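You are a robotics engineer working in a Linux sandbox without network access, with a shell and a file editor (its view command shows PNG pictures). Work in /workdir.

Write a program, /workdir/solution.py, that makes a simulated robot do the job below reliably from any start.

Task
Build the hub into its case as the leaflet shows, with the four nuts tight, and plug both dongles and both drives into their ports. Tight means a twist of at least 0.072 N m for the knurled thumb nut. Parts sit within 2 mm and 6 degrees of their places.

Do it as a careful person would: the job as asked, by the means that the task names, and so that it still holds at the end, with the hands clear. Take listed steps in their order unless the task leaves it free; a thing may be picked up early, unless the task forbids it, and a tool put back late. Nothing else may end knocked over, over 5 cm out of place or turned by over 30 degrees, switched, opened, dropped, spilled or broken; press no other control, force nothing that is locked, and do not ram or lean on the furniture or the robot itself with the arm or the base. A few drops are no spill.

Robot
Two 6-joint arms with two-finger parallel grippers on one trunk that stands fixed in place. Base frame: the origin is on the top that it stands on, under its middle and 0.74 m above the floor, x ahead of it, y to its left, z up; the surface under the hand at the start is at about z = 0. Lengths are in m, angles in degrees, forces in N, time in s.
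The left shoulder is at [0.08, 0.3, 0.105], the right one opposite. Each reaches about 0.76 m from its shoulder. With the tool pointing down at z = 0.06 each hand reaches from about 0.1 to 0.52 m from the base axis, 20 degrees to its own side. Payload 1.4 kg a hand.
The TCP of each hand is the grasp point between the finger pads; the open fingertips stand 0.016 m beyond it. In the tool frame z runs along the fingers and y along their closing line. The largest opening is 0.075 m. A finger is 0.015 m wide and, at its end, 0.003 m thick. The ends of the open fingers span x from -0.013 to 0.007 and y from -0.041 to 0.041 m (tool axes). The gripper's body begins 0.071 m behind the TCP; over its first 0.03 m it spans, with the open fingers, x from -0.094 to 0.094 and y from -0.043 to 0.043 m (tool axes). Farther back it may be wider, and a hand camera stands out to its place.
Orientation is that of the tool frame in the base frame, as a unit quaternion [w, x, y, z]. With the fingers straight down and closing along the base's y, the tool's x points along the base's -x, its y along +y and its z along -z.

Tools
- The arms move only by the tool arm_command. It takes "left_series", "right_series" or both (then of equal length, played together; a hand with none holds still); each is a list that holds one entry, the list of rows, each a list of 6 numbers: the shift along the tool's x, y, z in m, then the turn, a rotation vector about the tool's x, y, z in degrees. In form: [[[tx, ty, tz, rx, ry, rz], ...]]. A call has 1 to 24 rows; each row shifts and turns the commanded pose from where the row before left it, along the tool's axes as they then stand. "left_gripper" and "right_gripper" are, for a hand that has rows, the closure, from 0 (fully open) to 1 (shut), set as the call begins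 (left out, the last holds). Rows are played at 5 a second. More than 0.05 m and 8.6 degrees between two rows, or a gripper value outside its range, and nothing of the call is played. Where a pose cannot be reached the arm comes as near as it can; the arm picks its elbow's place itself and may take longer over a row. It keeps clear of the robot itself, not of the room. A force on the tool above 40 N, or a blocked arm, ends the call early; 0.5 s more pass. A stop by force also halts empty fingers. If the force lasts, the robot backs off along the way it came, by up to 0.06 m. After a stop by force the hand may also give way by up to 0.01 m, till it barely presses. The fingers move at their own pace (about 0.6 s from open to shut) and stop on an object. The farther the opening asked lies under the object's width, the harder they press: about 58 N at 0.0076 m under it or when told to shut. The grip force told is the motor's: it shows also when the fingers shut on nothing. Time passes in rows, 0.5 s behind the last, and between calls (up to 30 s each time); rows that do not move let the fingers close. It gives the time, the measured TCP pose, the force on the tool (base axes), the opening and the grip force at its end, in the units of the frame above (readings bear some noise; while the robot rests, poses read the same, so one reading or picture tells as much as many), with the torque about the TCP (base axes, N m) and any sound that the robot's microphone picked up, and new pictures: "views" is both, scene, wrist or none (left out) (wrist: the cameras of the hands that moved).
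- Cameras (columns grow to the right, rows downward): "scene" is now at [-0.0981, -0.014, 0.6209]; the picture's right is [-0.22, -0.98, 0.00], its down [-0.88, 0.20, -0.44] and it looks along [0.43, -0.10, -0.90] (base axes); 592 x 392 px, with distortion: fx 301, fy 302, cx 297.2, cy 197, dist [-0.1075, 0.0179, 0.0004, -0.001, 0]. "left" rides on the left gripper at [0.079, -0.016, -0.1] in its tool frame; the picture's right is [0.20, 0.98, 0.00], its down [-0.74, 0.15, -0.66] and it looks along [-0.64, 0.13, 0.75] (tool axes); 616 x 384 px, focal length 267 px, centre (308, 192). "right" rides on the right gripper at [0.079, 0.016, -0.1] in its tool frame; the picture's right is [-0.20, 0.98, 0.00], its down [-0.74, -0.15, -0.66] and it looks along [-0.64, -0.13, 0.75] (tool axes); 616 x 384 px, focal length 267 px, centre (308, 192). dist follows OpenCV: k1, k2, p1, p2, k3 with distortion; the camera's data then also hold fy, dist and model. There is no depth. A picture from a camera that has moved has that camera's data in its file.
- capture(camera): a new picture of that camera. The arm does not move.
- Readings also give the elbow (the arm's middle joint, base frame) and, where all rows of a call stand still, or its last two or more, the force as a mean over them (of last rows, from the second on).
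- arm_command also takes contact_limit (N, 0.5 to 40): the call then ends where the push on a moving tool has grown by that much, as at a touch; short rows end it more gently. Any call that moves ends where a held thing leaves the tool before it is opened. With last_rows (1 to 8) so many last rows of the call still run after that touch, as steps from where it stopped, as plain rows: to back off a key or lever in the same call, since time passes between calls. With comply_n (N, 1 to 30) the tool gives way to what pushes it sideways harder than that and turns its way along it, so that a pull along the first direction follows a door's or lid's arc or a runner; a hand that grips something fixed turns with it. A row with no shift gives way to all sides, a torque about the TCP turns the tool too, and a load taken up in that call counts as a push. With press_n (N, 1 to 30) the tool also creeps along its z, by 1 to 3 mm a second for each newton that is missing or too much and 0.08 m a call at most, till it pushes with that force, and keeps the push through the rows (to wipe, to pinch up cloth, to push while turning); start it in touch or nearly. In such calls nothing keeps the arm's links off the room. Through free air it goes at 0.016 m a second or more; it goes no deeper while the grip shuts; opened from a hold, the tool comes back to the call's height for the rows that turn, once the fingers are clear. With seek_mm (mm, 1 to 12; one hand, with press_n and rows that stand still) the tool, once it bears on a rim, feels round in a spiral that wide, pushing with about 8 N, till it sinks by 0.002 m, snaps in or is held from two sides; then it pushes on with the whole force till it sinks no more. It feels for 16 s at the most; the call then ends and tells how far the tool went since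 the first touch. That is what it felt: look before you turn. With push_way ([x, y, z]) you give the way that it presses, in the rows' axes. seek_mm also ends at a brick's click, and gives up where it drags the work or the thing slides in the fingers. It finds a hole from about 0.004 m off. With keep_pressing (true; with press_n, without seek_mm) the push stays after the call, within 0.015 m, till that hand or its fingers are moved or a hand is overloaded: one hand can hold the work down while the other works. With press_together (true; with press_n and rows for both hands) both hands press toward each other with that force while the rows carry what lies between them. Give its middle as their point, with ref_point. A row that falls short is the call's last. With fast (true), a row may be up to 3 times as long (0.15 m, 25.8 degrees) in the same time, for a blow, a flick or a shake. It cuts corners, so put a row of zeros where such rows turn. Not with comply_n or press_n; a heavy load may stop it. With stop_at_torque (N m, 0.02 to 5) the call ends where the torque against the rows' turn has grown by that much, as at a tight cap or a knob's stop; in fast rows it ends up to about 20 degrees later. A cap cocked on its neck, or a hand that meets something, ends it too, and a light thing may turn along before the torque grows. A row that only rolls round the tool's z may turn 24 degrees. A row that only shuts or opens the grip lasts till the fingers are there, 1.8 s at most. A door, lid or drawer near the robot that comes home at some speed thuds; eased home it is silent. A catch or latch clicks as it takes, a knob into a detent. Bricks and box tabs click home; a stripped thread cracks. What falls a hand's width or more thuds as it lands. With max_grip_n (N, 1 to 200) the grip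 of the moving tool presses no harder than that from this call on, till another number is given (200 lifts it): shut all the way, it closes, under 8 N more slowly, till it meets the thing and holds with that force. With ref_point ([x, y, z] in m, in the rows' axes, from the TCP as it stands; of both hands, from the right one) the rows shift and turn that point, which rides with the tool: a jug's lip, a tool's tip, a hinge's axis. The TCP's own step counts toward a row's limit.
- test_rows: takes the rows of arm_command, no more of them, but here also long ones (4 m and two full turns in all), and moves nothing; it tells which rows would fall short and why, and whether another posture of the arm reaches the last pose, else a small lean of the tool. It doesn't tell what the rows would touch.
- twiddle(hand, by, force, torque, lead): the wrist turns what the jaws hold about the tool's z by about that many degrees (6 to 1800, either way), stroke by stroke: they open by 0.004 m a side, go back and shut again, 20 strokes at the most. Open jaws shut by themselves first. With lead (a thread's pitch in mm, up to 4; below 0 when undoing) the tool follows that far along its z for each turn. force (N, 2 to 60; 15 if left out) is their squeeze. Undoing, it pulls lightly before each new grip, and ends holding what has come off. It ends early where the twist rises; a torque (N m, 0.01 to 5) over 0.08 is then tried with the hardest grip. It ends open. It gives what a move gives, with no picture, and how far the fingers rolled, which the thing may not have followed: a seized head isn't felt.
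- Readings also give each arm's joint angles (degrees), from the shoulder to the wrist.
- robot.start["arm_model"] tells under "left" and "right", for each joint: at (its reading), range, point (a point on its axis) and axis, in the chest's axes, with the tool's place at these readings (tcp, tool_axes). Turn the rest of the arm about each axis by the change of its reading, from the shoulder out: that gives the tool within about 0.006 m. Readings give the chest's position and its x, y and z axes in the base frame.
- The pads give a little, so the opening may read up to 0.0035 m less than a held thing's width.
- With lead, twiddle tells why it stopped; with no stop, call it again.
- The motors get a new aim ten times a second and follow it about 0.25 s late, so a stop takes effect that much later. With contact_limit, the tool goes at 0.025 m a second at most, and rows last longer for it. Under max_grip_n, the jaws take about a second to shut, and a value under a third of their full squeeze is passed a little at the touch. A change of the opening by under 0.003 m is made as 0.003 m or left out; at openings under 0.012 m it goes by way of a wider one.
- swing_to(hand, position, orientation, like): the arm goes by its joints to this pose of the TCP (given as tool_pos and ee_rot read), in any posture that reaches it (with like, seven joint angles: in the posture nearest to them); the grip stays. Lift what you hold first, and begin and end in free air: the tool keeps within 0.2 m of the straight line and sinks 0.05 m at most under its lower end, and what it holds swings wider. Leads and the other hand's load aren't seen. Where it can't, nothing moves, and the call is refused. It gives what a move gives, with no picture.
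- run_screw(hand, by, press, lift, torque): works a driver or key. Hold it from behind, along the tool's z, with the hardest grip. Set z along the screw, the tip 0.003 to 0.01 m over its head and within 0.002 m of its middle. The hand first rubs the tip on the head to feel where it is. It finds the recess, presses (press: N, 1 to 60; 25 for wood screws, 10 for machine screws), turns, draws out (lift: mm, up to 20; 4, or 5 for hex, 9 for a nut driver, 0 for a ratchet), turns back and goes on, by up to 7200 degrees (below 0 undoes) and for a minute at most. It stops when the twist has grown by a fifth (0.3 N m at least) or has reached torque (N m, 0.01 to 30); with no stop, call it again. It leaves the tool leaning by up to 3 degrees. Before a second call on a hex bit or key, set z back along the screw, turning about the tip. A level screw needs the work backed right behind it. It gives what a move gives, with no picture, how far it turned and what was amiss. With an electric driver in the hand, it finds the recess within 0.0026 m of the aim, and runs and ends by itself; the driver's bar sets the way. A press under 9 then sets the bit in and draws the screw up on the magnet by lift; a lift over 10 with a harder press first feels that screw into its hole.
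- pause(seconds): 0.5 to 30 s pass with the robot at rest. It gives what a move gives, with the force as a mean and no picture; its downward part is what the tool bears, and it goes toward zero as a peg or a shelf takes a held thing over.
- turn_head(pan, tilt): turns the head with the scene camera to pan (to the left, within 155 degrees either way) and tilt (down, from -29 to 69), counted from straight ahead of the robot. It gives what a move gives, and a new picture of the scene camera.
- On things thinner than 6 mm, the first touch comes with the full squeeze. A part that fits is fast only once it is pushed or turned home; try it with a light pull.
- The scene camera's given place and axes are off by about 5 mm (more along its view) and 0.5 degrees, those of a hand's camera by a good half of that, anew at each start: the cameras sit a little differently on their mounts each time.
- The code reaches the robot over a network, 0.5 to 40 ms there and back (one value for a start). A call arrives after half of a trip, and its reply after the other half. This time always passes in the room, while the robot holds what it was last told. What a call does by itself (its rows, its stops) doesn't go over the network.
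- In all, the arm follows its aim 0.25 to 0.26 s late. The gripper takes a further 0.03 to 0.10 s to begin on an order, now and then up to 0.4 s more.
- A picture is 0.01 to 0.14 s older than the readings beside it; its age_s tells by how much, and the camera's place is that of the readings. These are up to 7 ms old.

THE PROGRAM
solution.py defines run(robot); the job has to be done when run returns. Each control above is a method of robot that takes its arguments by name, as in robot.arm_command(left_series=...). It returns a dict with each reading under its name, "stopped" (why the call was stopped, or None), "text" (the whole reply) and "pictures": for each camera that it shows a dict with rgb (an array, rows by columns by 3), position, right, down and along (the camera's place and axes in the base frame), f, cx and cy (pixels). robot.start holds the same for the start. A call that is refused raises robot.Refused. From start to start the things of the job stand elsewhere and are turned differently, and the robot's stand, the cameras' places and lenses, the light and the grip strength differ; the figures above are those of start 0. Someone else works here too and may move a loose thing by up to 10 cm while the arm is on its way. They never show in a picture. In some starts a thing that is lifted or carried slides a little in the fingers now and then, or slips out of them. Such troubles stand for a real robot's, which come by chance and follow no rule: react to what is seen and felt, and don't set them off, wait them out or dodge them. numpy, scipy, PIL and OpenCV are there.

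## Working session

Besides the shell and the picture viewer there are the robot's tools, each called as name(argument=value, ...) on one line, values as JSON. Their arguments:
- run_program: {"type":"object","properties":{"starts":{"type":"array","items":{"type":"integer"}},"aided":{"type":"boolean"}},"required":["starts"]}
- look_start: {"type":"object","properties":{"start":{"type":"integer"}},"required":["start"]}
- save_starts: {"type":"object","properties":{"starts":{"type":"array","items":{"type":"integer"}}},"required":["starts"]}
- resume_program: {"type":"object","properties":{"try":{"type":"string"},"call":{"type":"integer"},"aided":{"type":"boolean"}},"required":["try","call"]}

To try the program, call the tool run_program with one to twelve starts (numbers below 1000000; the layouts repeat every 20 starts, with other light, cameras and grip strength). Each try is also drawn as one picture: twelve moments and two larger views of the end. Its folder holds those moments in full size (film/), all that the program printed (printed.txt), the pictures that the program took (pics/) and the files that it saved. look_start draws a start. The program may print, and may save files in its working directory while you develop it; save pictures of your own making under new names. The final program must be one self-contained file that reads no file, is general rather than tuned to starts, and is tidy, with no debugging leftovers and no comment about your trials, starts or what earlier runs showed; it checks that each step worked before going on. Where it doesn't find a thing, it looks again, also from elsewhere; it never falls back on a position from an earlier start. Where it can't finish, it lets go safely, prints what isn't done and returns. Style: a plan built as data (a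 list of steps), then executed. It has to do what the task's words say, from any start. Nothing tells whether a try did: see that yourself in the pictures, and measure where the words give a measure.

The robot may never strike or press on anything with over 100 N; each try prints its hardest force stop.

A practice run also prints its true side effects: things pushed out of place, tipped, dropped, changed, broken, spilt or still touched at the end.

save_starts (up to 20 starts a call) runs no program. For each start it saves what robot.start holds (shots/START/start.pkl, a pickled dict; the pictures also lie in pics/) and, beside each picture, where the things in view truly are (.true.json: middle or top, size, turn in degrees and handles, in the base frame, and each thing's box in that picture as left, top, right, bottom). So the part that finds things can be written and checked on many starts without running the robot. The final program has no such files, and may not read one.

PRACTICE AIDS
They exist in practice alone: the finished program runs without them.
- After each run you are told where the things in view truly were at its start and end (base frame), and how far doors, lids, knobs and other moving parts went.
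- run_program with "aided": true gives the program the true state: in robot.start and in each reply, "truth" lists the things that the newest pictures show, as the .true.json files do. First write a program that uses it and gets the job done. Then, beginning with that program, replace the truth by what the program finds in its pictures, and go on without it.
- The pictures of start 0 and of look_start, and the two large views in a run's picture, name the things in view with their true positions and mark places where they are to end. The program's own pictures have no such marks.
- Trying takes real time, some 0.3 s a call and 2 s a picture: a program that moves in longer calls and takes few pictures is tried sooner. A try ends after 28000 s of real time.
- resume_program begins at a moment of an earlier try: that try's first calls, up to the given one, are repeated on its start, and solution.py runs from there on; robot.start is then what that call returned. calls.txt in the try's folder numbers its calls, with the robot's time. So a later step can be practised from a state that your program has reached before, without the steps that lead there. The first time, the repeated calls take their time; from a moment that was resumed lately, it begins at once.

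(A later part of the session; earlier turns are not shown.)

```bash
cd /workdir; cat src/50_bench.py src/60_moves.py
```

```text
# ---------------------------------------------------------------- the bench


class Terrain:
    """The height of what stands on the bench, on a 1 mm grid, with everything widened by a margin."""

    CORNER, SIZE = np.array([-450, -650]), np.array([800, 1300])

    def __init__(self, bodies, margin):
        self.heights = np.zeros(self.SIZE[::-1], np.float32)
        pieces = [apply(body.pose, solid.points) for body in bodies for solid in body.solids]
        for points in sorted(pieces, key=lambda points: points[:, 2].max()):
            outline = cv2.convexHull(np.round(8 * (points[:, :2] - self.CORNER)).astype(np.int32))
            cv2.fillConvexPoly(self.heights, outline, points[:, 2].max(), shift=3)
            cv2.polylines(self.heights, [outline], True, points[:, 2].max(), round(2 * margin), shift=3)
        leaflet = 1.37 * (np.arange(self.SIZE[0]) + self.CORNER[0] - BOARD[0] - 15 + margin)
        np.maximum(self.heights, leaflet.astype(np.float32), out=self.heights)

    def room(self, poses, points):
        """For each pose, how high the lowest of the points stays above what is under it."""
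        if len(poses) > 200:
            return np.concatenate([self.room(some, points) for some in np.array_split(poses, len(poses) // 100)])
        placed = apply(poses, points)
        cells = np.clip(placed[..., :2] - self.CORNER + 0.5, 0, self.SIZE - 1).astype(int)
        return (placed[..., 2] - self.heights[cells[..., 1], cells[..., 0]]).min(-1)


def ground_at(point):
    return np.where(np.all(np.abs(point[..., :2]) < BOARD, axis=-1), MAT, 0.0)


class Bench:
    """What is known of the board, the parts and the arms; it looks, and moves the arms through free air."""

    def __init__(self, robot):
        self.robot = robot
        self.table = Body([box((-2000, 2000), (-2000, 2000), (-9, 0), TABLE, sharp=False)])
        self.board, self.case = make_board(), make_case()
        self.loose = [Part(kind, pose) for kind, pose in STANDS]
        self.attempted, self.failed = None, []      # the tool's latest goal, and those at which something went wrong
        self.dice = np.random.default_rng(1)
        base = self.find_base(robot.start['pictures']['scene'])
        self.arms = [Arm(robot, side, base) for side in ('left', 'right')]
        self.arms[1].mate, self.arms[0].mate = self.arms
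        self.plates = Body([box((15, 106), (195 * b, 410 * b), (0, 4), BLACK, sharp=False) for b in SIGNS], base)

    def find_base(self, picture):
        """Where the robot stands in the world frame, from the green mat in the scene camera's picture."""
        view = View(picture)
        tones = tone(cv2.GaussianBlur(view.rgb, (0, 0), 1))
        count, labels, stats, _ = cv2.connectedComponentsWithStats(np.uint8((tones[..., 1] < -0.15) & (tones[..., 2] < -0.05)))
        if count < 2:
            raise Trouble('the board is not in view')
        pixels = np.argwhere(labels == 1 + stats[1:, cv2.CC_STAT_AREA].argmax())[:, ::-1]
        middle, sides, angle = cv2.minAreaRect(view.on_level(pixels, MAT)[:, :2].astype(np.float32))
        board = shift(*middle) @ spin(z=(angle + 45) % 90 - 45)
        view.pose = inv(board) @ view.given
        fit = Fit(view, [self.table, self.board, self.case], [self.board, self.case], {view: (5, 5, 8, 0.4, 0.4, 1)}, (6, 4, 3, 2), gap=1)
        if fit.share < 0.25:
            raise Trouble('the board is not in view')
        base = view.pose @ inv(view.given)
        level = spin(z=heading(base[:3, 0]))
        return frame(level[:3, :3], -apply(level, inv(base)[:3, 3]) * (1, 1, 0))

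    def bodies(self, arm):
        return [self.table, self.plates, self.board, self.case] + self.loose + fingers(arm.width) + [arm.load] * bool(arm.load)

    def terrain(self, margin, without=None, mast=58):
        """The kit, the robot's mast, and room for whatever lies on the table further out."""
        mast = Body([prism(ring(mast, count=12), 0, 900, BLACK)], self.arms[0].base)
        aside = Body([box((-200, 300), (b * near, b * 700), (0, height), TABLE) for b in SIGNS for near, height in ((295, 65), (460, 145))])
        board = Body([box(*np.outer(BOARD - inset, SIGNS), (0, top), WOOD) for inset, top in ((0, 8), (1.5, 9.5))] + self.board.solids[1:])
        return Terrain([self.plates, board, self.case, mast, aside] + [part for part in self.loose if part is not without], margin)

    def look(self, arm, strained=False):
        """Takes a picture with the hand's camera, and corrects by it where the case is and, unless it is strained, the arm."""
        view = arm.capture()
        view.bodies = self.bodies(arm)
        marks = [self.board, self.case] + [part for part in self.loose if part.kind not in (NUT, LONG, HUB)]
        for slid in (1.5 * strained, 6, 25):
            before = arm.doubt.copy()
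            arm.unsettle(slid, strained)
            spread = arm.camera_spread()[0]
            sharp = np.linalg.norm(spread.T * (1, 1, 1, 3, 3, 3)) < 2.5
            self.case.pose = CASE
            fit = Fit(view, view.bodies, marks, {view: spread, self.case: (0.4, 0.4, 0, 0, 0, 0.7)}, search=() if sharp else (4, 2, 1))
            view.placed = fit.share > 0.4
            if view.placed and not strained:
                arm.learn(fit)
                break
            arm.doubt = before
            if view.placed:
                break
            fit.undo()
            if len(fit.good) < 250:
                break
        return view

    def travel(self, arm, goal, width=None):
        """Takes the hand up, over all that is in its way, and down to the goal. The other hand makes way."""
        if not arm.mate.parked:
            self.park(arm.mate)
        arm.parked, self.attempted = False, goal
        self.fly(arm, goal, width)

    def park(self, arm):
        self.fly(arm, frame(pos=arm.foot * (1, 1, 0)) @ spin(z=40 * arm.sign) @ shift(250, 0, 190) @ attitude(0, 25))
        arm.parked = True

    def route(self, arm, goal, points):
        """Poses that lead over all that is in the way; if the mast is, they swing out from it."""
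        terrain = self.terrain(8, mast=46)
        count = int(max(np.linalg.norm(arm.miss(goal)) / 20, np.abs(arm.joints_for(goal) - arm.joints).max() / 6)) + 2
        for detour in (0, 3, 6):
            swing = np.pad(np.full(count, 20.0 * detour), detour, 'linear_ramp')
            poses = shift(x=swing) @ arm.between(goal, np.pad(np.linspace(0, 1, count), detour, 'edge'))
            outward = 2 * np.maximum(3 - arm.leeway(poses[1:-1])[:, 6:7], 0) * unit((poses[1:-1, :3, 3] - arm.foot) * (1, 1, 0))
            poses[1:-1, :3, 3] += outward
            for _ in range(2):
                heights = apply(poses, TIP)[:, 2]
                wanted = heights + np.maximum(0, 8 - terrain.room(poses, points))
                wanted = np.max([wanted, np.r_[wanted[1:], 0], np.r_[0, wanted[:-1]]], 0)
                wanted = np.minimum(np.maximum.accumulate(wanted), np.maximum.accumulate(wanted[::-1])[::-1])
                if wanted.max() > 250:
                    break
                poses = arm.eased(shift(z=wanted - heights) @ poses)
            else:
                return [poses[0], *poses, poses[-1], goal]
        raise Trouble('there is no way for the hand')

    def fly(self, arm, goal, width=None):
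        """Goes to the goal by its route. The jaws take the new width only once they are clear of everything."""
        changes = width is not None and abs(width - arm.width) > 1
        widths = np.linspace(arm.width, width, 3) if changes else [arm.width]
        points = np.vstack([hand_points(each) for each in widths] + [PALM_POINTS * (1.1, 1.2, 0.88)])
        if arm.load:
            points = np.vstack([points, apply(arm.load.pose, arm.load.kind.points)])
        poses = np.array(self.route(arm, goal, points))
        try:
            if changes:
                arm.follow(poses[:1])
            arm.follow(poses[int(changes):], width=width)
        except Trouble:
            if not arm.has_lost_load:
                arm.follow(poses[np.linalg.norm(arm.miss(poses), axis=1).argmin()::-1][1:5])
            raise
        off = twist_of(inv(arm.read) @ arm.command)
        if np.linalg.norm(off[:3]) > 5 or np.linalg.norm(off[3:]) > 1.2:
            arm.restart()

    def viewpoints(self, arm, spots, lowest):
        """Poses over the bench that the arm can take, how well each shows each of the spots, and from what direction."""
        low, high = np.maximum(spots[:, :2].min(0) - 120, (-230, -300)), np.minimum(spots[:, :2].max(0) + 120, (170, 300))
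        x, y, z, yaw, tilt, roll = self.dice.uniform((*low, lowest, -180, -40, -20), (*high, 135, 180, 30, 20), (4000, 6)).T
        poses = shift(x, y, z) @ attitude(yaw, tilt) @ spin(x=roll) @ frame(pos=-TIP)
        poses = poses[arm.leeway(poses).min(1) > 6]
        poses = poses[self.terrain(25).room(poses, hand_points(0)[::5]) > 25]
        cameras = poses @ arm.mount
        seen, lines = apply(inv(cameras), spots), unit(cameras[:, None, :3, 3] - spots)
        across, down = np.moveaxis(seen[..., :2] / np.maximum(seen[..., 2:], 1), -1, 0)
        free = (np.abs(across) < 1.05) & (np.abs(down) < 0.65) & (np.abs(across) > 0.8 * down + 0.25)
        nearness = np.interp(np.linalg.norm(seen, axis=-1), (110, 240, 380), (1.4, 0.7, 0))
        return poses, free * np.clip((lines[..., 2] - 0.45) / 0.3, 0, 1) * nearness, lines

    def tour(self, spots, interest, count, lowest=35):
        """Views from one place after another, each of which shows much of the spots, and from a new side."""
        options = {arm: self.viewpoints(arm, spots, lowest) for arm in self.arms}
        for _ in range(count):
            gains = {arm: worth @ interest * (0.6 if arm.parked else 1) for arm, (_, worth, _) in options.items()}
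            arm = max(gains, key=lambda arm: gains[arm].max(initial=-1))
            pose, shown, line = (field[gains[arm].argmax()].copy() for field in options[arm])
            for _, worth, lines in options.values():
                worth *= 1 - np.minimum(shown / 0.6, 1) * (0.75 + 0.24 * np.exp(4 * ((lines * line).sum(-1) - 1)))
            with contextlib.suppress(Trouble):
                self.travel(arm, pose, width=0)
                yield self.look(arm)

    def get_bearings(self, arm):
        """Learns the arm's errors from the board's middle, seen from several sides."""
        arm.find_mount()
        poses, worth, _ = self.viewpoints(arm, triple(*grid(np.linspace(-60, 60, 4), np.linspace(-140, 140, 7), 20)), 105)
        worth, joints, placed = worth.mean(1), arm.joints_for(poses), 0
        for _ in range(7):
            best = worth.argmax()
            self.travel(arm, poses[best], width=0)
            placed += self.look(arm).placed
            if placed == 4:
                return
            worth *= np.clip(np.linalg.norm((joints - joints[best]) / (40, 60, 60, 40, 40, 120), axis=1), 0, 1)
        raise Trouble(f'the {arm.side} hand does not find the board')


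# ---------------------------------------------------------------- choosing grasps

TILTS = np.array([-38, -30, -20, -10, -5, 0, 2.5, 5, 10, 15, 20, 25, 30, 34, 38])
YAWS = np.arange(0, 360, 15)
GAP = 4.0                   # between an open finger and the part
STEADY = 22                 # a round part rights itself from this many degrees
# How far off its middle, how far askew and how much higher up a part may be taken, as a rule and where it lies in a corner.
PROPER = (0, -2, 2, -3.5, 3.5), (0,), (0,)
CRAMPED = (0, -2, 2, -3.5, 3.5, -5, 5, -9, 9), (0, -10, 10, -20, 20, -32, 32, -45, 45), (0, 1.6)


def is_upright(part):
    return lean_of(part.pose) < 20


def lowest(poses, points):
    return apply(poses, points)[..., 2].min(-1)


def rested(kind, poses):
    """The poses into which parts of this kind would settle from these, and by how many degrees they turn for that."""
    axes = poses[:, :3, 2] * np.where(kind.flips & (poses[:, 2:3, 2] < 0), -1, 1)
    leans = np.degrees(np.arccos(np.clip(axes[:, 2], -1, 1)))
    nearest = np.abs(leans[:, None] - kind.rests).argmin(1)
    yaws = heading(axes) + 90 if kind.is_round else heading(poses[:, :3, 0])
    places = shift(*poses[:, :2, 3].T, ground_at(poses[:, :3, 3]) + kind.heights[nearest])
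    return places @ spin(z=yaws) @ spin(x=kind.rests[nearest]), np.abs(leans - kind.rests[nearest])


def at_rest(kind, pose):
    return Part(kind, rested(kind, pose[None])[0][0])


def tumbles(poses):
    """How often a resting part has to be tipped over till it stands upright."""
    return np.ceil((lean_of(poses) - 20) / 90)


def pinches(part, skews):
    """For each width that level jaws can close on, the yaws of the tool at which they do."""
    if part.kind.is_round and abs(part.pose[2, 2]) > 0.9:
        return [(part.kind.widths[0], YAWS)]
    return [(width, heading(part.pose[:3, axis]) + np.add(*grid((-90, 90), skews)))
            for axis, width in part.kind.widths.items() if abs(part.pose[2, axis]) < 0.2]


def grasps(part, yaws, tilts, offsets=0.0, raises=0.0):
    """The tool's poses for pinching the part, that far off its middle and that much above the proper depth."""
    middle, (sine, cosine) = part.pose[:3, 3], (np.sin(np.radians(tilts)), np.cos(np.radians(tilts)))
    depth = min(part.kind.depth if is_upright(part) else 4.5, middle[2] - ground_at(middle) - 0.9) - raises
    tools = (frame(pos=middle) @ spin(z=yaws) @ shift(x=offsets) @ attitude(0, tilts)
             @ shift(-3 * sine, 0, (depth - 2.5 * np.abs(sine)) / cosine - TIP[2]))
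    return shift(z=np.maximum(0, ground_at(middle) + 0.6 - lowest(tools, FINGER))) @ tools


def tilt_of(tools):
    return np.degrees(np.arctan2(-tools[..., 2, 0], -tools[..., 2, 2]))


class Move:
    """One way of taking a part: the arm, the tool's pose on the part, the part's width there, and where the part goes."""

    def __init__(self, arm, part, grasp, width, goal, merit):
        self.arm, self.part, self.grasp, self.width, self.goal, self.merit = arm, part, grasp, width, goal, merit


def best_of(moves):
    return max((move for move in moves if move and np.isfinite(move.merit)), key=lambda move: move.merit, default=None)


class Planner:
    """Rates the ways in which the arms can move one part, or could if it lay elsewhere."""

    def __init__(self, bench, part):
        self.arms, self.failed = bench.arms, bench.failed
        self.terrains = [bench.terrain(margin, without=part) for margin in (0.5, 2, 5)]
        self.guard = Terrain([Body(bench.case.solids, shift(z=8) @ bench.case.pose)], 10)    # kept free of the gripper's body

    def rate(self, arm, tools, width, back=6 * UP, care=1.0):
        """How good the tool's poses are for the joints and the fingers; minus infinity where they won't do.

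        An arm is the stiffer and the more exact the less it reaches out; `care` tells how much that counts.
        """
        leeway = np.minimum(arm.leeway(tools), arm.leeway(frame(pos=back) @ tools)).min(1)
        reach = np.linalg.norm(tools[:, :2, 3] - arm.foot[:2], axis=1)
        merits = np.where(leeway > LEEWAY, 0.1 * np.minimum(leeway, 12) - care * (reach / 300) ** 2, -np.inf)
        merits -= 0.002 * np.abs(arm.joints_for(tools)[:, 5])
        for failed in self.failed:
            merits -= 5 * np.exp(-np.linalg.norm((tools - failed)[:, :3] / (0.7, 0.7, 0.7, 40), axis=(1, 2)) ** 2)
        points, fits = np.vstack([hand_points(width + 2 * GAP), hand_points(width + 1)[:2 * len(FINGER_POINTS)]]), np.isfinite(merits)
        fits[fits] = self.guard.room(tools[fits], PALM_POINTS) > 0
        for terrain, loss in zip(self.terrains, (np.inf, 4, 1.5)):
            fits[fits] = terrain.room(tools[fits], points) > 0.3
            merits[~fits] -= loss
        return merits

    def picks(self, part, choices=PROPER):
        """For each arm and width, the grasps that it can take the part with, and their merits."""
        offsets, skews, raises = choices
        for arm, (width, yaws) in itertools.product(self.arms, pinches(part, skews)):
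            yaws, tilts, aside, higher = grid(yaws, TILTS, offsets, raises)
            tools = grasps(part, yaws, tilts, aside, higher)
            across, core = (apply(inv(tools) @ part.pose, points) for points in (part.kind.points, part.kind.core))
            bite = np.minimum(TIP[2] - core[..., 2], 5.5 - np.abs(core[..., 0])).max(1)
            merits = self.rate(arm, tools, width) - 0.8 * np.abs(aside) - 3 * higher - np.ptp(across[..., 1], axis=1) + width
            merits -= np.where(bite > 1.2, 2 * np.maximum(2.2 - bite, 0), np.inf) + 0.1 * part.kind.is_round * np.maximum(tilts - 20, 0)
            sight = np.linspace(TIP, arm.mount[:3, 3], 30)[2:]
            merits -= 3 * (self.terrains[0].room(tools, sight) < 0)
            keep = np.isfinite(merits)
            if keep.any():
                yield arm, width, inv(part.pose) @ tools[keep], merits[keep]

    def to_seat(self, part, seat, back, liking):
        """The best move straight to the seat, which the part enters from `back`. `liking` rates the tool's poses there."""
        moves, seats = [], seat @ spin(z=YAWS if part.kind.is_round else [0])
        for arm, width, holds, merits in self.picks(part) if is_upright(part) else []:
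            pick, way = grid(range(len(holds)), range(len(seats)))
            tools = seats[way] @ holds[pick]
            merits = merits[pick] + liking(arm, tools)
            # Of the grasps that put the tool in the same pose at the seat, only the best one is worth rating.
            order = np.argsort(-merits)
            some = order[np.unique(np.round(tools[order].reshape(-1, 16), 2) + 0.0, axis=0, return_index=True)[1]]
            merits = merits[some] + self.rate(arm, shift(z=1.2) @ tools[some], width, back, care=2.5)
            k = some[merits.argmax()]
            moves.append(Move(arm, part, holds[pick[k]], width, seats[way[k]], merits.max()))
        return best_of(moves)

    def to_ground(self, part, spot, picks=None):
        """For each arm and each way its hand may face, the move to the spot that leaves the part most nearly upright."""
        moves, kind = [], part.kind
        for arm, width, holds, merits in picks or self.picks(part):
            turned = attitude(0, TILTS)[:, None] @ inv(holds)
            settled, turns = rested(kind, turned.reshape(-1, 4, 4))
            losses = 20 * tumbles(settled) + np.where(turns > (STEADY if kind.is_round else 6), np.inf, 0.15 * turns)
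            merits = merits - losses.reshape(len(TILTS), -1) - 0.02 * np.abs(TILTS[:, None] - 10)
            holds, turned, merits = holds[merits.argmax(1)], turned[np.arange(len(TILTS)), merits.argmax(1)], merits.max(1)
            turned[:, :3, 3] = 0
            under = np.minimum(lowest(turned, kind.points), lowest(turned @ holds, FINGER_POINTS) - 0.5)
            for yaw in YAWS[::2]:
                goals = frame(pos=spot) @ spin(z=yaw) @ shift(z=-under) @ turned
                rated = np.where(self.terrains[2].room(goals, kind.points) > -1, merits + self.rate(arm, goals @ holds, width), -np.inf)
                moves.append(Move(arm, part, holds[rated.argmax()], width, goals[rated.argmax()], rated.max()))
        return sorted((move for move in moves if np.isfinite(move.merit)), key=lambda move: -move.merit)

    def stopover(self, part, spots, *seating):
        """A move to one of the spots, from which the part can go on to its seat or be tipped nearer to upright."""
        for spot in spots:
            moves = self.to_ground(part, spot)[:12 if part.kind.is_round else None]
            for move in moves:
                laid = at_rest(part.kind, move.goal)
                if is_upright(laid):
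                    further = self.to_seat(laid, *seating)
                else:
                    further = best_of(other for other in self.to_ground(laid, spot)
                                      if tumbles(at_rest(part.kind, other.goal).pose) < tumbles(laid.pose))
                move.merit += further.merit if further else -np.inf
                if further and part.kind.is_round and is_upright(laid):
                    return move
            if best_of(moves):
                return best_of(moves)
        return None
```

```bash
cd /workdir; cat src/65_find.py src/90_run.py; cat dev/x_hook.py; cat dev/build.sh dev/resume.sh dev/harness.py dev/g.sh
```

```text
# ---------------------------------------------------------------- finding parts

AREA = np.array([(-260, -290), (165, 290)])     # where parts may lie


def along_axes(pose, spread):
    """Deviations along and about the axes in which the pose is given, for a Fit of the thing that has this pose."""
    spread = spread if np.ndim(spread) == 2 else np.diag(spread)
    return np.kron(np.eye(2), pose[:3, :3].T) @ spread[:, spread.any(0)]


def oddness(change):
    """How clearly (0 to 1) a change of tone is more than grain or shadow."""
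    scaled = change / (0.08, 0.06, 0.08)
    scaled[..., 0] = np.maximum(scaled[..., 0], -0.3 * scaled[..., 0])
    return np.clip(np.linalg.norm(scaled, axis=-1) - 1, 0, 1)


class Ground:
    """How a picture differs from the bare mat and table, where the known bodies leave these in view."""

    def __init__(self, view):
        self.view, self.bodies = view, view.bodies + [Body([box((-94, 10), (-50, 50), (-100, -58), BLACK)], held=True)]
        pixels = np.indices(view.size, dtype=float).T
        colours = view.cast(self.bodies, pixels[::2, ::2].reshape(-1, 2))[1].reshape(pixels[::2, ::2].shape[:2] + (3,))
        places, tones = view.on_level(pixels, 0)[..., :2], tone(view.rgb)
        within = np.all((places > AREA[0]) & (places < AREA[1]), axis=-1)
        self.bare, self.change, self.open = np.zeros_like(tones), np.zeros_like(tones), np.zeros(within.shape, np.float32)
        for colour in (GREEN, TABLE):
            mask = cv2.resize(np.uint8(np.all(colours == colour, axis=-1)), tuple(view.size), interpolation=cv2.INTER_NEAREST)
            mask = within & (cv2.erode(mask, np.ones((3, 3))) > 0)
            if mask.sum() > 500:
                self.bare[mask], self.change[mask], self.open[mask] = tone(colour), tones[mask] - np.median(tones[mask], axis=0), 1
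        # Shade is the median brightness nearby; covered pixels vote for black and white in turn, which cancels out.
        votes = np.where(self.open, np.clip(128 + 80 * self.change[..., 0], 0, 255), pixels.sum(-1) % 2 * 255)
        self.change[..., 0] -= self.open * (cv2.medianBlur(np.uint8(votes), 41) - 128.0) / 80

    def shows(self, colour, bare, change):
        return 2 / (2 + (bare + change - tone(colour)) ** 2 @ TONE_TRUST) * oddness(change)

    def suspects(self, kind):
        """Places with a patch of about this kind's size and, for the small round ones, its colour; the largest first."""
        patches = np.uint8((self.shows(kind.colour, self.bare, self.change) if kind.is_round else oddness(self.change)) > 0.5)
        _, labels, _, middles = cv2.connectedComponentsWithStats(cv2.dilate(patches, np.ones((3, 3))))
        places = self.view.on_level(middles, ground_at(self.view.on_level(middles, MAT))[:, None] + kind.heights[0])
        areas = np.bincount(labels.ravel(), patches.ravel()) * self.pixel_area(places)
        return [places[k] for k in np.argsort(-areas) if 0.2 < areas[k] / kind.radius ** 2 < 4]

    def pixel_area(self, places):
        seen = apply(inv(self.view.pose), places)
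        return seen[..., 2] ** 3 / np.linalg.norm(seen, axis=-1) / self.view.focal.prod()

    def likeness(self, part, offsets):
        """For each offset of the part, the area (mm2) over which the picture shows it, less that which speaks against it."""
        view, kind = self.view, part.kind
        middles = view.pixels(apply(inv(view.pose), part.pose[:3, 3] + np.vstack([np.zeros(3), offsets])))
        area = self.pixel_area(part.pose[:3, 3])
        step = (kind.radius + 4) / 14 / np.sqrt(area)
        pixels = middles[0] + step * np.transpose(grid(*[np.arange(-16, 17)] * 2))
        _, colours, owners = view.cast([part] + self.bodies, pixels)
        spots, covered = pixels + (middles[1:] - middles[0])[:, None], owners == 0
        bare, change = view.sample(spots, self.bare), view.sample(spots, self.change)
        shown = self.shows(np.where(covered[:, None], colours, kind.colour), bare, change)
        missing = oddness(tone(colours) - bare) * (1 - oddness(change))
        gains = np.where(covered, shown - missing, -shown * (shown > 0.5))
        return (gains * (view.sample(spots, self.open) == 1) * view.inside(spots)).sum(1) * step ** 2 * area


def locate(view, part, spread, looks=None):
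    """Corrects where a part lies, within deviations along and about the world's axes, in the best of its looks; gives the fit."""
    spread = np.multiply(spread, (1, 1, 1, 1, 1, not (part.kind.is_round and abs(part.pose[2, 2]) > 0.9)))
    bodies, usual, fits = view.bodies + [part] * (part not in view.bodies), part.solids, []
    for part.solids in [usual] + [solids for solids in looks or [] if solids is not usual]:
        fits.append(Fit(view, bodies, [part], {part: along_axes(part.pose, spread)}, search=(2, 1), spacing=1.5))
        fits[-1].undo()
    fit, part.solids = max(fits, key=lambda fit: fit.share), usual
    fit.put(fit.values * fit.holds)
    return fit


def square(reach, count=13):
    return triple(*grid(*[np.linspace(-reach, reach, count)] * 2), 0)


def guesses(kind, place):
    """The poses in which a part may rest near the place, on the table, the mat or a stand, each with the offsets that it may have."""
    at_edge = np.ptp(ground_at(place + square(12))) > 0
    spots = place + (square(12, 25) if at_edge and kind.is_round else square(max(6, kind.radius / 2)))
    for ground in np.unique(ground_at(spots)):
        some = spots[ground_at(spots) == ground]
        middle = some[np.linalg.norm(some - some.mean(0), axis=1).argmin()]
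        for rest, height in zip(kind.rests, kind.heights):
            for yaw in [0] if kind.is_round and rest % 180 == 0 else YAWS[:12] if kind.flips else YAWS:
                yield shift(*middle[:2], ground + height) @ spin(z=yaw) @ spin(x=rest), some - middle
    for other, pose in STANDS + SPARE_STANDS:
        if other is kind and np.linalg.norm(pose[:2, 3] - place[:2]) < 30 + kind.radius / 2:
            yield pose, square(4)


def identify(views, kind, place):
    """The part of this kind that rests near the place as the views show it, if there is one."""
    grounds, best, merit = [Ground(view) for view in views], None, 0.55
    log = []
    for pose, offsets in guesses(kind, place):
        scores = np.mean([ground.likeness(Part(kind, pose), offsets) for ground in grounds], 0) / kind.radius ** 2
        if scores.max() > -0.3:
            part = Part(kind, frame(pos=offsets[scores.argmax()]) @ pose)
            share = np.mean([locate(view, part, (1, 1, 0, 0, 0, 5)).share for view in views])
            log.append((scores.max(), share, part))
            if share + 0.3 * scores.max() > merit:
                best, merit = part, share + 0.3 * scores.max()
    say('   identify', kind.name, place, *[f'| {lean_of(p.pose):.0f} {a:.2f} {b:.2f} {p.pose[:3, 3]} {heading(p.pose[:3, 0]):.0f}' for a, b, p in sorted(log, key=lambda t: -0.3 * t[0] - t[1])[:2]])
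    return best


class Finder(Bench):
    """Keeps track of the loose parts, and looks for those that are missing."""

    def __init__(self, robot):
        super().__init__(robot)
        self.missing = [(kind, None) for kind in 4 * (LONG, NUT)]   # with the place where each was last known to be

    def lose(self, part, place):
        self.loose = [other for other in self.loose if other is not part]
        self.missing.append((part.kind, place))

    def search(self):
        """Looks over the bench till all missing parts are found, first where they were last."""
        spots = triple(*grid(*(np.arange(low, high, 20) for low, high in (AREA + ((40, 20), (0, 0))).T)), MAT)
        interest = 1 + sum(30 * np.exp(-(np.linalg.norm(spots - place, axis=1) / 90) ** 2) for _, place in self.missing if place is not None)
        checked = []
        for view in self.tour(spots, interest * np.ones(len(spots)), 22 if self.missing else 0, lowest=75):
            ground = Ground(view)
            for kind in dict(self.missing):
                for place in ground.suspects(kind):
                    known = [part.pose[:3, 3] for part in self.loose if part.kind is kind] + checked
                    near = np.linalg.norm(place - view.pose[:3, 3]) < 320
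                    if near and kind in dict(self.missing) and all(np.linalg.norm(place - other) > 9 for other in known):
                        checked.append(place)
                        self.inspect(kind, place)
            if not self.missing:
                return

    def inspect(self, kind, place):
        """Takes a close look from three sides at what may be a missing part."""
        views = list(self.tour(place[None], np.ones(1), 3))
        part = identify(views, kind, place) if views else None
        if part and Terrain(self.loose + [self.case], 2).room(part.pose, np.zeros((1, 3))) > 0:
            self.loose.append(part)
            del self.missing[[missed for missed, _ in self.missing].index(kind)]

    def find(self, kind):
        """The loose parts of this kind, those that stand upright first."""
        if not any(part.kind is kind for part in self.loose):
            self.search()
        parts = [part for part in self.loose if part.kind is kind]
        if not parts:
            raise Trouble(f'the {kind.name} is not to be found')
        return sorted(parts, key=lambda part: tumbles(part.pose))
# ---------------------------------------------------------------- the job


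def port(kind, side, end):
    """The seat of a plug in the port on the left (1) or right (-1) side, at the far (1) or near (-1) end."""
    return shift(11.85 * end, (39 - SOCKET + kind.front) * side, 12.45) @ spin(z=-90 * side)


# Each step: the skill, the part, and its seat in the frame of the case bottom's top face.
PLAN = ([('stack', SHORT, shift(x, y, 4)) for x, y in POSTS]
        + [('stack', HUB, shift(z=8.8))]
        + [('stack', LONG, shift(x, y, 15.6)) for x, y in POSTS]
        + [('stack', COVER, shift(z=23.1))]
        + [('screw', NUT, shift(x, y, 29.1)) for x, y in POSTS]
        + [('plug_in', kind, port(kind, side, end))
           for kind, side, end in ((DONGLE, 1, -1), (DONGLE, -1, 1), (RED_DRIVE, 1, 1), (BLUE_DRIVE, -1, -1))])


def run(robot):
    worker, left = None, list(PLAN)
    try:
        worker = Worker(robot)
        worker.prepare()
        while left:
            worker.carry_out(*left[0])
            del left[0]
    except (Trouble, robot.Refused) as trouble:
        print(f'Stopped: {trouble}.')
        print('Not done:', ', '.join(f'{skill} {kind.name}' for skill, kind, _ in left))
    if worker:
        worker.finish()
def dev_run(robot):
    w = Worker(robot)
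    dice = np.random.default_rng(int(abs(w.arms[0].base[0, 3]) * 1e4))
    for arm in w.arms: w.get_bearings(arm)
    B = np.array(next(t['centre'] for t in robot.start['truth'] if 'board' in t['name'])) * (1, 1, 0)
    def truth(peg):
        for e in REC.log[::-1]:
            c = [t for t in e[2].get('truth') or [] if 'short spacer' in t['name'] and np.linalg.norm(1000 * (t['centre'] - B) - peg) < 17]
            if c: return 1000 * (c[0]['centre'] - B) - peg, c[0]['yaw'], c[0].get('tilt')
    def offset(arm, peg):
        v = w.look(arm, strained=True); return apply(inv(v.pose @ inv(arm.mount)), peg)
    for part in [p for p in w.loose if p.kind is SHORT]:
        peg = part.pose[:3, 3].copy(); arm = w.arms[int(peg[1] < 0)]; first = True
        for trial in range(9):
            d, yaw0, tilt = truth(peg)
            if tilt > 8 or np.linalg.norm(d) > 1.8: say('RES gone', d, tilt); break
            rel = dice.choice([0, 11.25, 22.5, 33.75, 45, 22.5, 67.5, 15, 30]); side = dice.choice([-1, 1]); off = dice.choice([0.9, 1.4, 1.9])
            tools = grasps(part, yaw0 + rel + 90 * np.arange(4), np.full(4, 10.0))
            centre = tools[Planner(w, part).rate(arm, tools, 7.5).argmax()]
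            if first: w.travel(arm, shift(z=14) @ centre, width=15.5); first = False
            else: arm.follow([shift(z=14) @ arm.pose, shift(z=14) @ centre])
            w.look(arm)
            goal = centre @ shift(y=-side * off)
            arm.settle(shift(z=9) @ goal, within=1.5); arm.settle(goal, within=0.8)
            v = w.look(arm); before = apply(inv(v.pose @ inv(arm.mount)), peg); d, yaw0, tilt = truth(peg)
            rel = (heading(-arm.pose[:3, 0]) - yaw0) % 90
            arm.grip(2.5); after = offset(arm, peg); d, yaw1, tilt = truth(peg)
            hooked = abs(after[1]) > 1.2 and np.linalg.norm(d[:2]) > 0.5
            say('RES close rel', rel, 'before', before[1], 'z', before[2], 'after', after[1], 'w', arm.width, arm.squeeze, 'd', d, 'turned', yaw1 - yaw0, 'HOOKED' if hooked else '')
            free = not hooked
            for way in dice.permutation(['in', 'out', 'twist']) if hooked else []:
                here = arm.pose; y = here[:3, 1] * np.sign(after[1]); trace = []
                if way == 'twist':
                    arm.follow([here @ shift(z=12) @ spin(z=a) @ shift(z=-12) for a in (10, 20, 10, 0, -10, -20, -10, 0)])
                else:
                    s = 1 if way == 'in' else -1
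                    for step in (2, 4, 6):
                        arm.follow([frame(pos=s * step * y) @ here] * 2, pace=1); trace.append((-s * arm.miss(here) @ y, -s * arm.force @ y))
                        if trace[-1][0] > 2.3: break
                    arm.follow([arm.pose] * 2, pace=2)
                after = offset(arm, peg); here = arm.pose
                arm.follow([shift(z=4) @ here] * 2, pace=2); F = arm.force[2]; up = -arm.miss(here)[2]
                arm.follow([shift(z=-1) @ here] * 2, pace=2)
                say('RES  ', way, np.array(trace).ravel(), 'now', after[1], 'lift', up, F, truth(peg)[0])
                if F > -2.5: free = True; break
            arm.grip(15.5); w.look(arm)
        w.rise(arm)
#!/bin/bash
# dev/build.sh [final | extra dev files ...]
cd /workdir
if [ "$1" = final ]; then cat src/*.py > solution.py; else cat src/*.py dev/harness.py "$@" > solution.py; fi
python -m py_compile solution.py && wc -l solution.py
#!/bin/bash
# resume.sh run start step [stop] [extra files]: builds a program that goes on from that checkpoint, prints the call
cd /workdir; f=$(ls runs/$(printf %03d $1)_start$2/state_$3_*.bin | head -1); call=$(basename $f .bin | cut -d_ -f3)
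echo "RESUME = ($3, $call, '$(base64 -w0 $f)'); STOP = ${4:-None}" > /tmp/resume.py
dev/build.sh "${@:5}" /tmp/resume.py; echo "try $(basename $(dirname $f)) call $call"


# ================================================================ development harness
import pickle as _pk, io as _io, base64 as _b64, zlib as _zl, time as _time, traceback as _tb
np.set_printoptions(precision=2, suppress=True, linewidth=200)
_G = globals()
_NAMES = ['Solid', 'Body', 'Part', 'Kind', 'Arm', 'Chain', 'Bench', 'Worker', 'View', 'Move', 'SHORT', 'LONG', 'NUT', 'HUB', 'COVER', 'DONGLE', 'RED_DRIVE', 'BLUE_DRIVE']
def _table():
    t = {n: _G[n] for n in _NAMES}
    for n in _NAMES[10:]: t[n + '.s'] = _G[n].solids
    for s in SIGNS: t['F%d' % s] = FINGERS[s]
    return t
def dumps(obj):
    ids = {id(v): k for k, v in _table().items()}
    class P(_pk.Pickler):
        def persistent_id(s, o):
            if type(o).__name__ in ('Rec', 'Fake'): return 'robot'
            return ids.get(id(o))
    f = _io.BytesIO(); P(f).dump(obj); return _zl.compress(f.getvalue())
def loads(data, robot=None):
    t = dict(_table(), robot=robot)
    class U(_pk.Unpickler):
        def persistent_load(s, k): return t[k]
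    w = U(_io.BytesIO(_zl.decompress(data))).load(); [a.__dict__.setdefault(k, v) for a in w.arms for k, v in dict(mate=w.arms[a is w.arms[0]], push=np.zeros(3), heard='', sign=1 if a.side == 'left' else -1).items()]; return w
class Rec:
    def __init__(s, robot):
        s._r = robot; s.start = robot.start; s.Refused = robot.Refused
        s.log = [('start', {}, s._slim(robot.start))]; s.notes = []; s.lines = []; s.base = 0
    def _slim(s, r):
        d = dict(r); d['pictures'] = {k: {a: b for a, b in p.items() if a != 'rgb'} for k, p in r.get('pictures', {}).items()}
        return d
    def __getattr__(s, name):
        f = getattr(s._r, name)
        def g(**k):
            r = f(**k); s.log.append((name, k, s._slim(r)))
            odd = [f'{key}: {r[key]}' for key in r if not key.startswith(('left_', 'right_', 'chest', 'head', 'left joints', 'right joints')) and key not in ('text', 'pictures', 'truth', 'clock', 'stopped', 'taken')]
            if odd or r.get('stopped'): say('   !', name, r.get('stopped'), odd)
            return r
        return g
    def save(s):
        _pk.dump((s.log, s.notes), open('rec.pkl', 'wb')); open('log.txt', 'w').write('\n'.join(s.lines) + '\n')
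REC = None
def say(*a):
    if REC is not None: REC.lines.append(f'[{REC.base + len(REC.log) - 1}] ' + ' '.join(str(round(float(x), 2)) if isinstance(x, (float, np.floating)) else str(x) for x in a))
def wrap(cls, name, before=None, after=None):
    if not hasattr(cls, name): return
    f = getattr(cls, name)
    def g(self, *a, **k):
        if REC is None: return f(self, *a, **k)
        if before: before(self, *a, **k)
        try: r = f(self, *a, **k)
        except Trouble as e:
            if not getattr(e, 'told', 0): say('  TROUBLE in', name, ':', e); e.told = 1
            raise
        if after: after(self, r, *a, **k)
        return r
    setattr(cls, name, g)
LAST = {}
def _fit_done(self, r, view, bodies, wanted, free, *a, **k):
    LAST['fit'] = self
wrap(Fit, '__init__', after=_fit_done)
def _moved(fit):
    return ' '.join(str(twist_of(inv(p) @ t.pose)) for t, p in fit.poses.items())
def snap(self, arm, view, tag):
    last = max(i for i, e in enumerate(REC.log) if arm.side in e[2]['pictures'])
    REC.notes.append(dict(tag=tag, call=last, side=arm.side, pose=view.pose, mount=view.mount, state=dumps(self)))
def _looked(self, view, arm, *a, **k):
    f = LAST['fit']; say('    look', arm.side, 'note', len(REC.notes), 'placed' if view.placed else 'NOT PLACED', 'share', f.share, 'n', len(f.good), _moved(f)); snap(self, arm, view, 'look')
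wrap(Bench, 'look', after=_looked)
_locate = locate
def locate(view, part, *a):
    f = _locate(view, part, *a)
    import sys
    if REC is not None and sys._getframe(1).f_code.co_name in ('pick', 'confirm', 'screw'):
        self = sys._getframe(1).f_locals['self']; arm = [a for a in self.arms if a.mount is view.mount][0]
        say('    locate', part.kind.name, 'note', len(REC.notes), 'share', f.share, 'n', len(f.good), part.pose[:3, 3], _moved(f))
        keep = self.loose; self.loose = keep + [part] * (part not in keep); snap(self, arm, view, 'locate'); self.loose = keep
    return f
def _loaded(self, r, arm, view, *a, **k):
    f = r; say('    load', 'note', len(REC.notes), 'share', f.share, 'n', len(f.good), arm.load and arm.load.pose[:3, 3], _moved(f)); snap(self, arm, view, 'load')
wrap(Worker, 'check_load', after=_loaded)
def _yt(T): return np.array([heading(-T[:3, 0]), np.degrees(np.arctan2(-T[2, 0], -T[2, 2]))])
wrap(Worker, 'pick', before=lambda s, m: say('  pick', m.part.kind.name, m.arm.side, m.part.pose[:3, 3], 'lean', lean_of(m.part.pose), 'yaw,tilt', _yt(m.part.pose @ m.grasp), '->', m.goal[:3, 3], _yt(m.goal @ m.grasp), 'merit', m.merit))
wrap(Arm, 'approach', after=lambda s, r, goal, *a, **k: say('    approached', s.miss(goal), 'trim', s.trim))
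wrap(Arm, 'grip', after=lambda s, r, w, *a, **k: say('    grip', w, s.width, REC.log[-1][2][s.side + '_finger_force']))
wrap(Arm, 'find_mount', after=lambda s, r: say('  mount', s.side, s.mount[:3, 3], LAST['fit'].share))
wrap(Bench, 'get_bearings', after=lambda s, r, arm: say('  errors', arm.errors[:24]))
for _n in ('fly', 'put_down', 'stack', 'screw', 'plug_in', 'fetch', 'stopover', 'find', 'pick', 'clear_hands'): wrap(Worker, _n)
RESUME = None
def checkpoint(worker, index):
    say('CHECKPOINT', index); open(f'state_{index}_{REC.base + len(REC.log) - 1}.bin', 'wb').write(dumps(worker))
def dev_run(robot):
    if RESUME:
        first, REC.base, data = RESUME; worker = loads(_b64.b64decode(data), robot); first = FIRST or first
    else:
        first = 0; worker = Worker(robot); worker.prepare()
    say('MISSING', [k.name for k, _ in worker.missing])
    try:
        for index, step in list(enumerate(PLAN))[first:STOP]:
            checkpoint(worker, index); say('STEP', index, step[0], step[1].name, step[2][:3, 3])
            worker.carry_out(*step)
        checkpoint(worker, STOP or 18)
    finally:
        if STOP is None: worker.finish()
STOP = FIRST = None
def run(robot):
    global REC
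    REC = Rec(robot); t = _time.process_time()
    try: dev_run(REC)
    except Trouble as e: say('ENDED', e)
    except Exception: say(_tb.format_exc()[-900:])
    say('cpu', _time.process_time() - t); REC.save(); print('\n'.join([l for l in REC.lines if 'RETRY' in l or 'ENDED' in l or 'Error' in l or 'MISSING [\'' in l][-6:] + [l for l in REC.lines if 'STEP' in l][-1:])[-600:])
#!/bin/bash
# g.sh run start from to [pattern] [width]
f=$(ls -d /workdir/runs/$(printf %03d $1)_start$2)/log.txt
awk -v a=$3 -v b=$4 '{n=substr($1,2)+0; if ($1 ~ /^\[[0-9]+\]$/) c=n; if (c>=a && c<=b) print}' $f | grep -E "${5:-.}" | sed 's/  */ /g; s/\[ /[/g; s/ \]/]/g' | cut -c1-${6:-170}
```

```bash
cd /workdir; cat src/00_head.py src/10_solids.py src/20_kit.py
```

```text
import contextlib
import copy
import functools
import itertools

import cv2
import numpy as np
from scipy.spatial import ConvexHull
from scipy.spatial.transform import Rotation

# Lengths are in mm and angles in degrees, except in the calls to the robot. The world frame lies on the
# table under the middle of the kit's board, with x away from the robot, y to the left and z up.


class Trouble(Exception):
    """A step did not go as planned."""


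# ---------------------------------------------------------------- poses

UP = np.array([0.0, 0.0, 1.0])
SIGNS = (-1, 1)


def frame(rot=np.eye(3), pos=(0, 0, 0)):
    """A pose as a 4 x 4 matrix; like most helpers here it also works on stacks."""
    pose = np.zeros(np.broadcast_shapes(np.shape(rot)[:-2], np.shape(pos)[:-1]) + (4, 4))
    pose[..., :3, :3], pose[..., :3, 3], pose[..., 3, 3] = rot, pos, 1
    return pose


def triple(x, y, z):
    return np.stack(np.broadcast_arrays(x, y, z), -1).astype(float)


def turn(vector):
    vector = np.array(vector, float)
    return Rotation.from_rotvec(vector.reshape(-1, 3), degrees=True).as_matrix().reshape(vector.shape + (3,))


def shift(x=0.0, y=0.0, z=0.0):
    return frame(pos=triple(x, y, z))


def spin(x=0.0, y=0.0, z=0.0):
    return frame(turn(triple(x, y, z)))


def inv(pose):
    back = np.swapaxes(pose[..., :3, :3], -1, -2)
    return frame(back, -(back @ pose[..., :3, 3:])[..., 0])


def apply(pose, points):
    """The points as the pose places them (for a stack of poses: one set for each)."""
    points = np.asarray(points, float)
    return points @ np.swapaxes(pose[..., :3, :3], -1, -2) + (pose[..., :3, 3] if points.ndim == 1 else pose[..., None, :3, 3])


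def twist(change):
    """The pose for three shifts and a rotation vector."""
    change = np.asarray(change, float)
    return frame(turn(change[..., 3:]), change[..., :3])


def twist_of(pose):
    return np.concatenate([pose[..., :3, 3], Rotation.from_matrix(pose[..., :3, :3]).as_rotvec(degrees=True)], -1)


def unit(vector):
    return vector / (np.linalg.norm(vector, axis=-1, keepdims=True) + 1e-12)


def heading(vector):
    return np.degrees(np.arctan2(vector[..., 1], vector[..., 0]))


def angle_about(axis, first, second):
    """The turn about the axis that brings the first vector nearest to the second."""
    level = (first * second).sum(-1) - (first * axis).sum(-1) * (second * axis).sum(-1)
    return np.degrees(np.arctan2((np.cross(first, second) * axis).sum(-1), level))


def lean_of(pose):
    return np.degrees(np.arccos(np.clip(pose[..., 2, 2], -1, 1)))


def grid(*values):
    """Every combination of the values, as one flat array for each."""
    return [column.ravel() for column in np.meshgrid(*values, indexing='ij')]


# ---------------------------------------------------------------- shapes


class Solid:
    """A convex piece of one colour. A piece that is not `sharp` only hides others and takes up room."""

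    def __init__(self, points, colour, top=None, bottom=None, sharp=True):
        points = np.asarray(points, float)
        hull = ConvexHull(points)
        planes, face = np.unique(np.round(hull.equations, 6) + 0.0, axis=0, return_inverse=True)
        self.points, self.planes, self.sharp = points[hull.vertices], planes, sharp
        self.colours = np.tile(np.array(colour, float), (len(planes), 1))
        for way, paint in ((1, top), (-1, bottom)):
            if paint is not None:
                self.colours[way * planes[:, 2] > 0.99] = paint
        edges = np.array([(*np.delete(hull.simplices[i], k), face[i], face[j])
                          for i, beside in enumerate(hull.neighbors) for k, j in enumerate(beside) if face[i] < face[j]])
        self.ends, self.sides = points[edges[:, :2]], edges[:, 2:]
        self.painted = np.any(self.colours[self.sides[:, 0]] != self.colours[self.sides[:, 1]], axis=1)

    def cast(self, origin, rays):
        """Depth at which each ray enters (inf for a miss), and the colour there."""
        height = self.planes[:, :3] @ origin + self.planes[:, 3]
        slope = rays @ self.planes[:, :3].T
        slope[slope == 0] = 1e-12
        depth = -height / slope
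        enter = np.where(slope < 0, depth, -np.inf)
        face, near = enter.argmax(1), enter.max(1)
        far = np.where(slope > 0, depth, np.inf).min(1)
        return np.where((near < far) & (near > 0), near, np.inf), self.colours[face]

    def moved(self, pose):
        other = copy.copy(self)
        other.points, other.ends, other.planes = apply(pose, self.points), apply(pose, self.ends), self.planes @ inv(pose)
        return other

    def dotted(self, spacing):
        """Points along all edges."""
        points = np.vstack([np.linspace(a, b, int(np.linalg.norm(b - a) / spacing) + 2) for a, b in self.ends])
        return points[np.unique(np.round(points / spacing * 2), axis=0, return_index=True)[1]]


def prism(outline, low, high, colour, **style):
    return Solid([(x, y, z) for x, y in outline for z in (low, high)], colour, **style)


def box(xs, ys, zs, colour, **style):
    return Solid(list(itertools.product(xs, ys, zs)), colour, **style)


def soft_box(xs, ys, zs, radius, colour):
    """A box whose edges are rounded off."""
    corners, middle = np.array(list(itertools.product(xs, ys, zs)), float), np.mean([xs, ys, zs], 1)
    return Solid([corner + np.sign(middle - corner) * 0.62 * radius * inset for corner in corners for inset in 1 - np.eye(3)], colour)


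def ring(radius, x=0.0, y=0.0, count=24):
    angles = np.arange(count) * 2 * np.pi / count
    return np.c_[x + radius * np.cos(angles), y + radius * np.sin(angles)]


def rounded(half, radius):
    return np.vstack([ring(radius, x, y, 16) for x, y in itertools.product((radius - half, half - radius), repeat=2)])


class Body:
    """Solids that move together, with their pose in the world or, if `held`, in the tool frame."""

    def __init__(self, solids, pose=np.eye(4), held=False):
        self.solids, self.pose, self.held = solids, pose, held


# ---------------------------------------------------------------- the kit

GREEN, WOOD, TABLE, WHITE = (88, 128, 100), (140, 105, 65), (165, 155, 138), (165, 165, 158)
BLACK, AMBER, STEEL, GLASS = (44, 44, 48), (165, 124, 45), (160, 160, 160), (78, 112, 132)
RED, BLUE, BRASS, IVORY = (158, 66, 55), (48, 82, 140), (170, 130, 45), (225, 222, 205)
QUADRANTS = list(itertools.product(SIGNS, SIGNS))
BOARD = np.array([150.0, 220.0])    # half its size
MAT = 10.2                          # height of its top
CASE = shift(-10, 0, 31.5)          # the middle of the case bottom's top face, in its nest
POSTS = [(23.4 * a, 23.4 * b) for a, b in QUADRANTS]
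POST_TIP = 28.5                     # over the case bottom


class Kind:
    """A sort of part: its shape about the point where it is gripped, and how it may be gripped.

    `widths` are its sizes along the axes on which the fingers may close. The fingertips go `depth` under that point,
    and the jaws are told to close to `squeeze` under its width. `rests` are the leans of its z axis at which it stays.
    Some of its `core` has to come between the fingers.
    """

    def __init__(self, name, colour, solids, widths, depth, squeeze, rests=(0,)):
        self.name, self.colour, self.widths, self.depth, self.squeeze = name, colour, widths, depth, squeeze
        self.solids = self.dim = self.shaded = self.lying = solids  # as it looks upright, under the hand, in it, and on its side
        self.points = np.vstack([solid.dotted(5) for solid in solids] + [solid.points for solid in solids])
        self.radius, self.core = np.linalg.norm(self.points, axis=1).max(), self.points
        self.rests, self.heights = np.array(rests), -apply(spin(x=rests), self.points)[..., 2].min(1)
        self.is_round, self.flips, self.front = len(rests) > 1, len(rests) == 2, None


def tube(name, length, sections, dark, light, depth, squeeze, rests):
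    """A round part with a bore, from sections of (radius, bottom, top)."""
    def solids(side, end):
        return ([prism(ring(radius), low, high, side, top=end, bottom=end) for radius, low, high in sections]
                + [prism(ring(1.5, count=12), -length / 2 - 0.05, length / 2 + 0.05, np.multiply(end, 0.35))])
    kind = Kind(name, light, solids(dark, light), {0: 2 * sections[0][0], 2: length}, depth, squeeze, rests)
    kind.dim, kind.shaded, kind.lying = solids(dark, dark), solids(dark, np.multiply(light, 0.45)), solids(light, dark)
    kind.core = np.outer(np.linspace(-length / 2, length / 2, 13), UP)
    return kind


def plug(name, length, width, colour):
    """A USB plug along x with a label on its back, gripped 8 mm from its rear end."""
    front = length - 8
    solids = [soft_box((-8, front), (-width / 2, width / 2), (-3.5, 3.5), 1.5, colour),
              box((-4, -0.6), (-2.6, 2.6), (3.45, 3.55), STEEL), box((front, front + 12), (-6, 6), (2.05, 2.25), STEEL),
              box((front, front + 11.9), (-5.9, 5.9), (-2.25, 2.05), STEEL, sharp=False)]
    kind = Kind(name, colour, solids, {1: width}, 3.5, 9)
    kind.front = front
    return kind


SHORT = tube('short spacer', 8, [(3.75, -4, 4)], (112, 46, 38), RED, 2.0, 5, (0, 90))
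LONG = tube('long spacer', 12, [(3.75, -6, 6)], (140, 143, 125), IVORY, 0.0, 5, (0, 90))
NUT = tube('nut', 9, [(6, -1.5, 4.5), (4, -4.5, -1.5)], (120, 95, 28), BRASS, 2.0, 4, (0, 56.3, 90, 180))
HUB = Kind('hub', AMBER,
           [prism(rounded(27, 2.5), -0.8, 0.8, AMBER), box((-27, -18), (-4, 4), (0.8, 4.8), AMBER, top=STEEL, sharp=False),
            box((-20, 20), (-12, 12), (0.8, 6), AMBER, sharp=False)]
           + [box((11.85 * a - 6.8, 11.85 * a + 6.8), (13 * b, 27 * b), (0.8, 6.5), AMBER, top=STEEL) for a, b in QUADRANTS],
           {0: 54, 1: 54}, 4.5, 4)
COVER = Kind('cover', GLASS, [prism(rounded(29, 3), -1.5, 1.5, GLASS)], {0: 58, 1: 58}, 4.5, 4)
DONGLE = plug('dongle', 20, 14.8, BLACK)
RED_DRIVE = plug('red drive', 44, 15.9, RED)
BLUE_DRIVE = plug('blue drive', 44, 15.9, BLUE)

# The parts for which the board has a stand, and how they lie there.
PEGS = list(itertools.product((-115, -72), (-141, -105, 105, 141)))
STANDS = ([(SHORT, shift(x, y, 19)) for x, y in PEGS[:4]]
          + [(HUB, shift(0, 135, 24.8)), (COVER, shift(0, -135, 25.5))]
          + [(kind, shift(82 - kind.front, y, 22.5))
             for kind, y in ((DONGLE, 110), (DONGLE, -110), (BLUE_DRIVE, 155), (RED_DRIVE, -155))])
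SPARE_STANDS = [(LONG, shift(x, y, 21)) for x, y in PEGS[4:]]


class Part(Body):
    def __init__(self, kind, pose):
        super().__init__(kind.lying if abs(pose[2, 2]) < 0.3 else kind.solids, pose)
        self.kind = kind

    def hold(self, pose):
        self.pose, self.held, self.solids = pose, True, self.kind.shaded


def make_board():
    """The board with its nest, pegs and stands; first the slab, whose edge is bevelled."""
    slab = [(a * (BOARD[0] - inset), b * (BOARD[1] - inset), z) for a, b in QUADRANTS for inset, z in ((2.5, MAT - 0.05), (0, 7), (0, 0))]
    solids = [Solid(slab, WOOD, sharp=False), box((-147.5, 147.5), (-217.4, 217.4), (MAT - 0.05, MAT), GREEN),
              box((-45.8, 25.8), (-35.8, 35.8), (MAT, 25.9), WHITE),
              box((-16.7, 16.7), (118.3, 151.7), (MAT, 24), WHITE), box((-16.7, 16.7), (-151, -119), (MAT, 24), WHITE)]
    for a, b in QUADRANTS:
        solids.append(box((-10 + 18.3 * a, -10 + 35.8 * a), (31.6 * b, 35.8 * b), (25.9, 29.8), WHITE))
        solids.append(box((-10 + 31.6 * a, -10 + 35.8 * a), (18.3 * b, 31.3 * b), (25.9, 29.8), WHITE))
    solids += [prism(ring(3.3, x, y, 16), MAT, 15, WHITE) for x, y in PEGS]
    for b in SIGNS:
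        solids += [box((x, 80.8), (b * y - 4.9, b * y + 4.9), (MAT, 19), WHITE) for x, y in ((39.2, 155), (63.4, 110))]
    return Body(solids)


def make_case():
    posts = [Solid([(*point, z) for radius, z in ((1.5, 0), (1.5, POST_TIP - 2), (0.5, POST_TIP)) for point in ring(radius, x, y, 12)],
                   (130, 135, 130), sharp=False) for x, y in POSTS]
    return Body([prism(rounded(31, 3), -5.5, 0, BLACK)] + posts, CASE)
```

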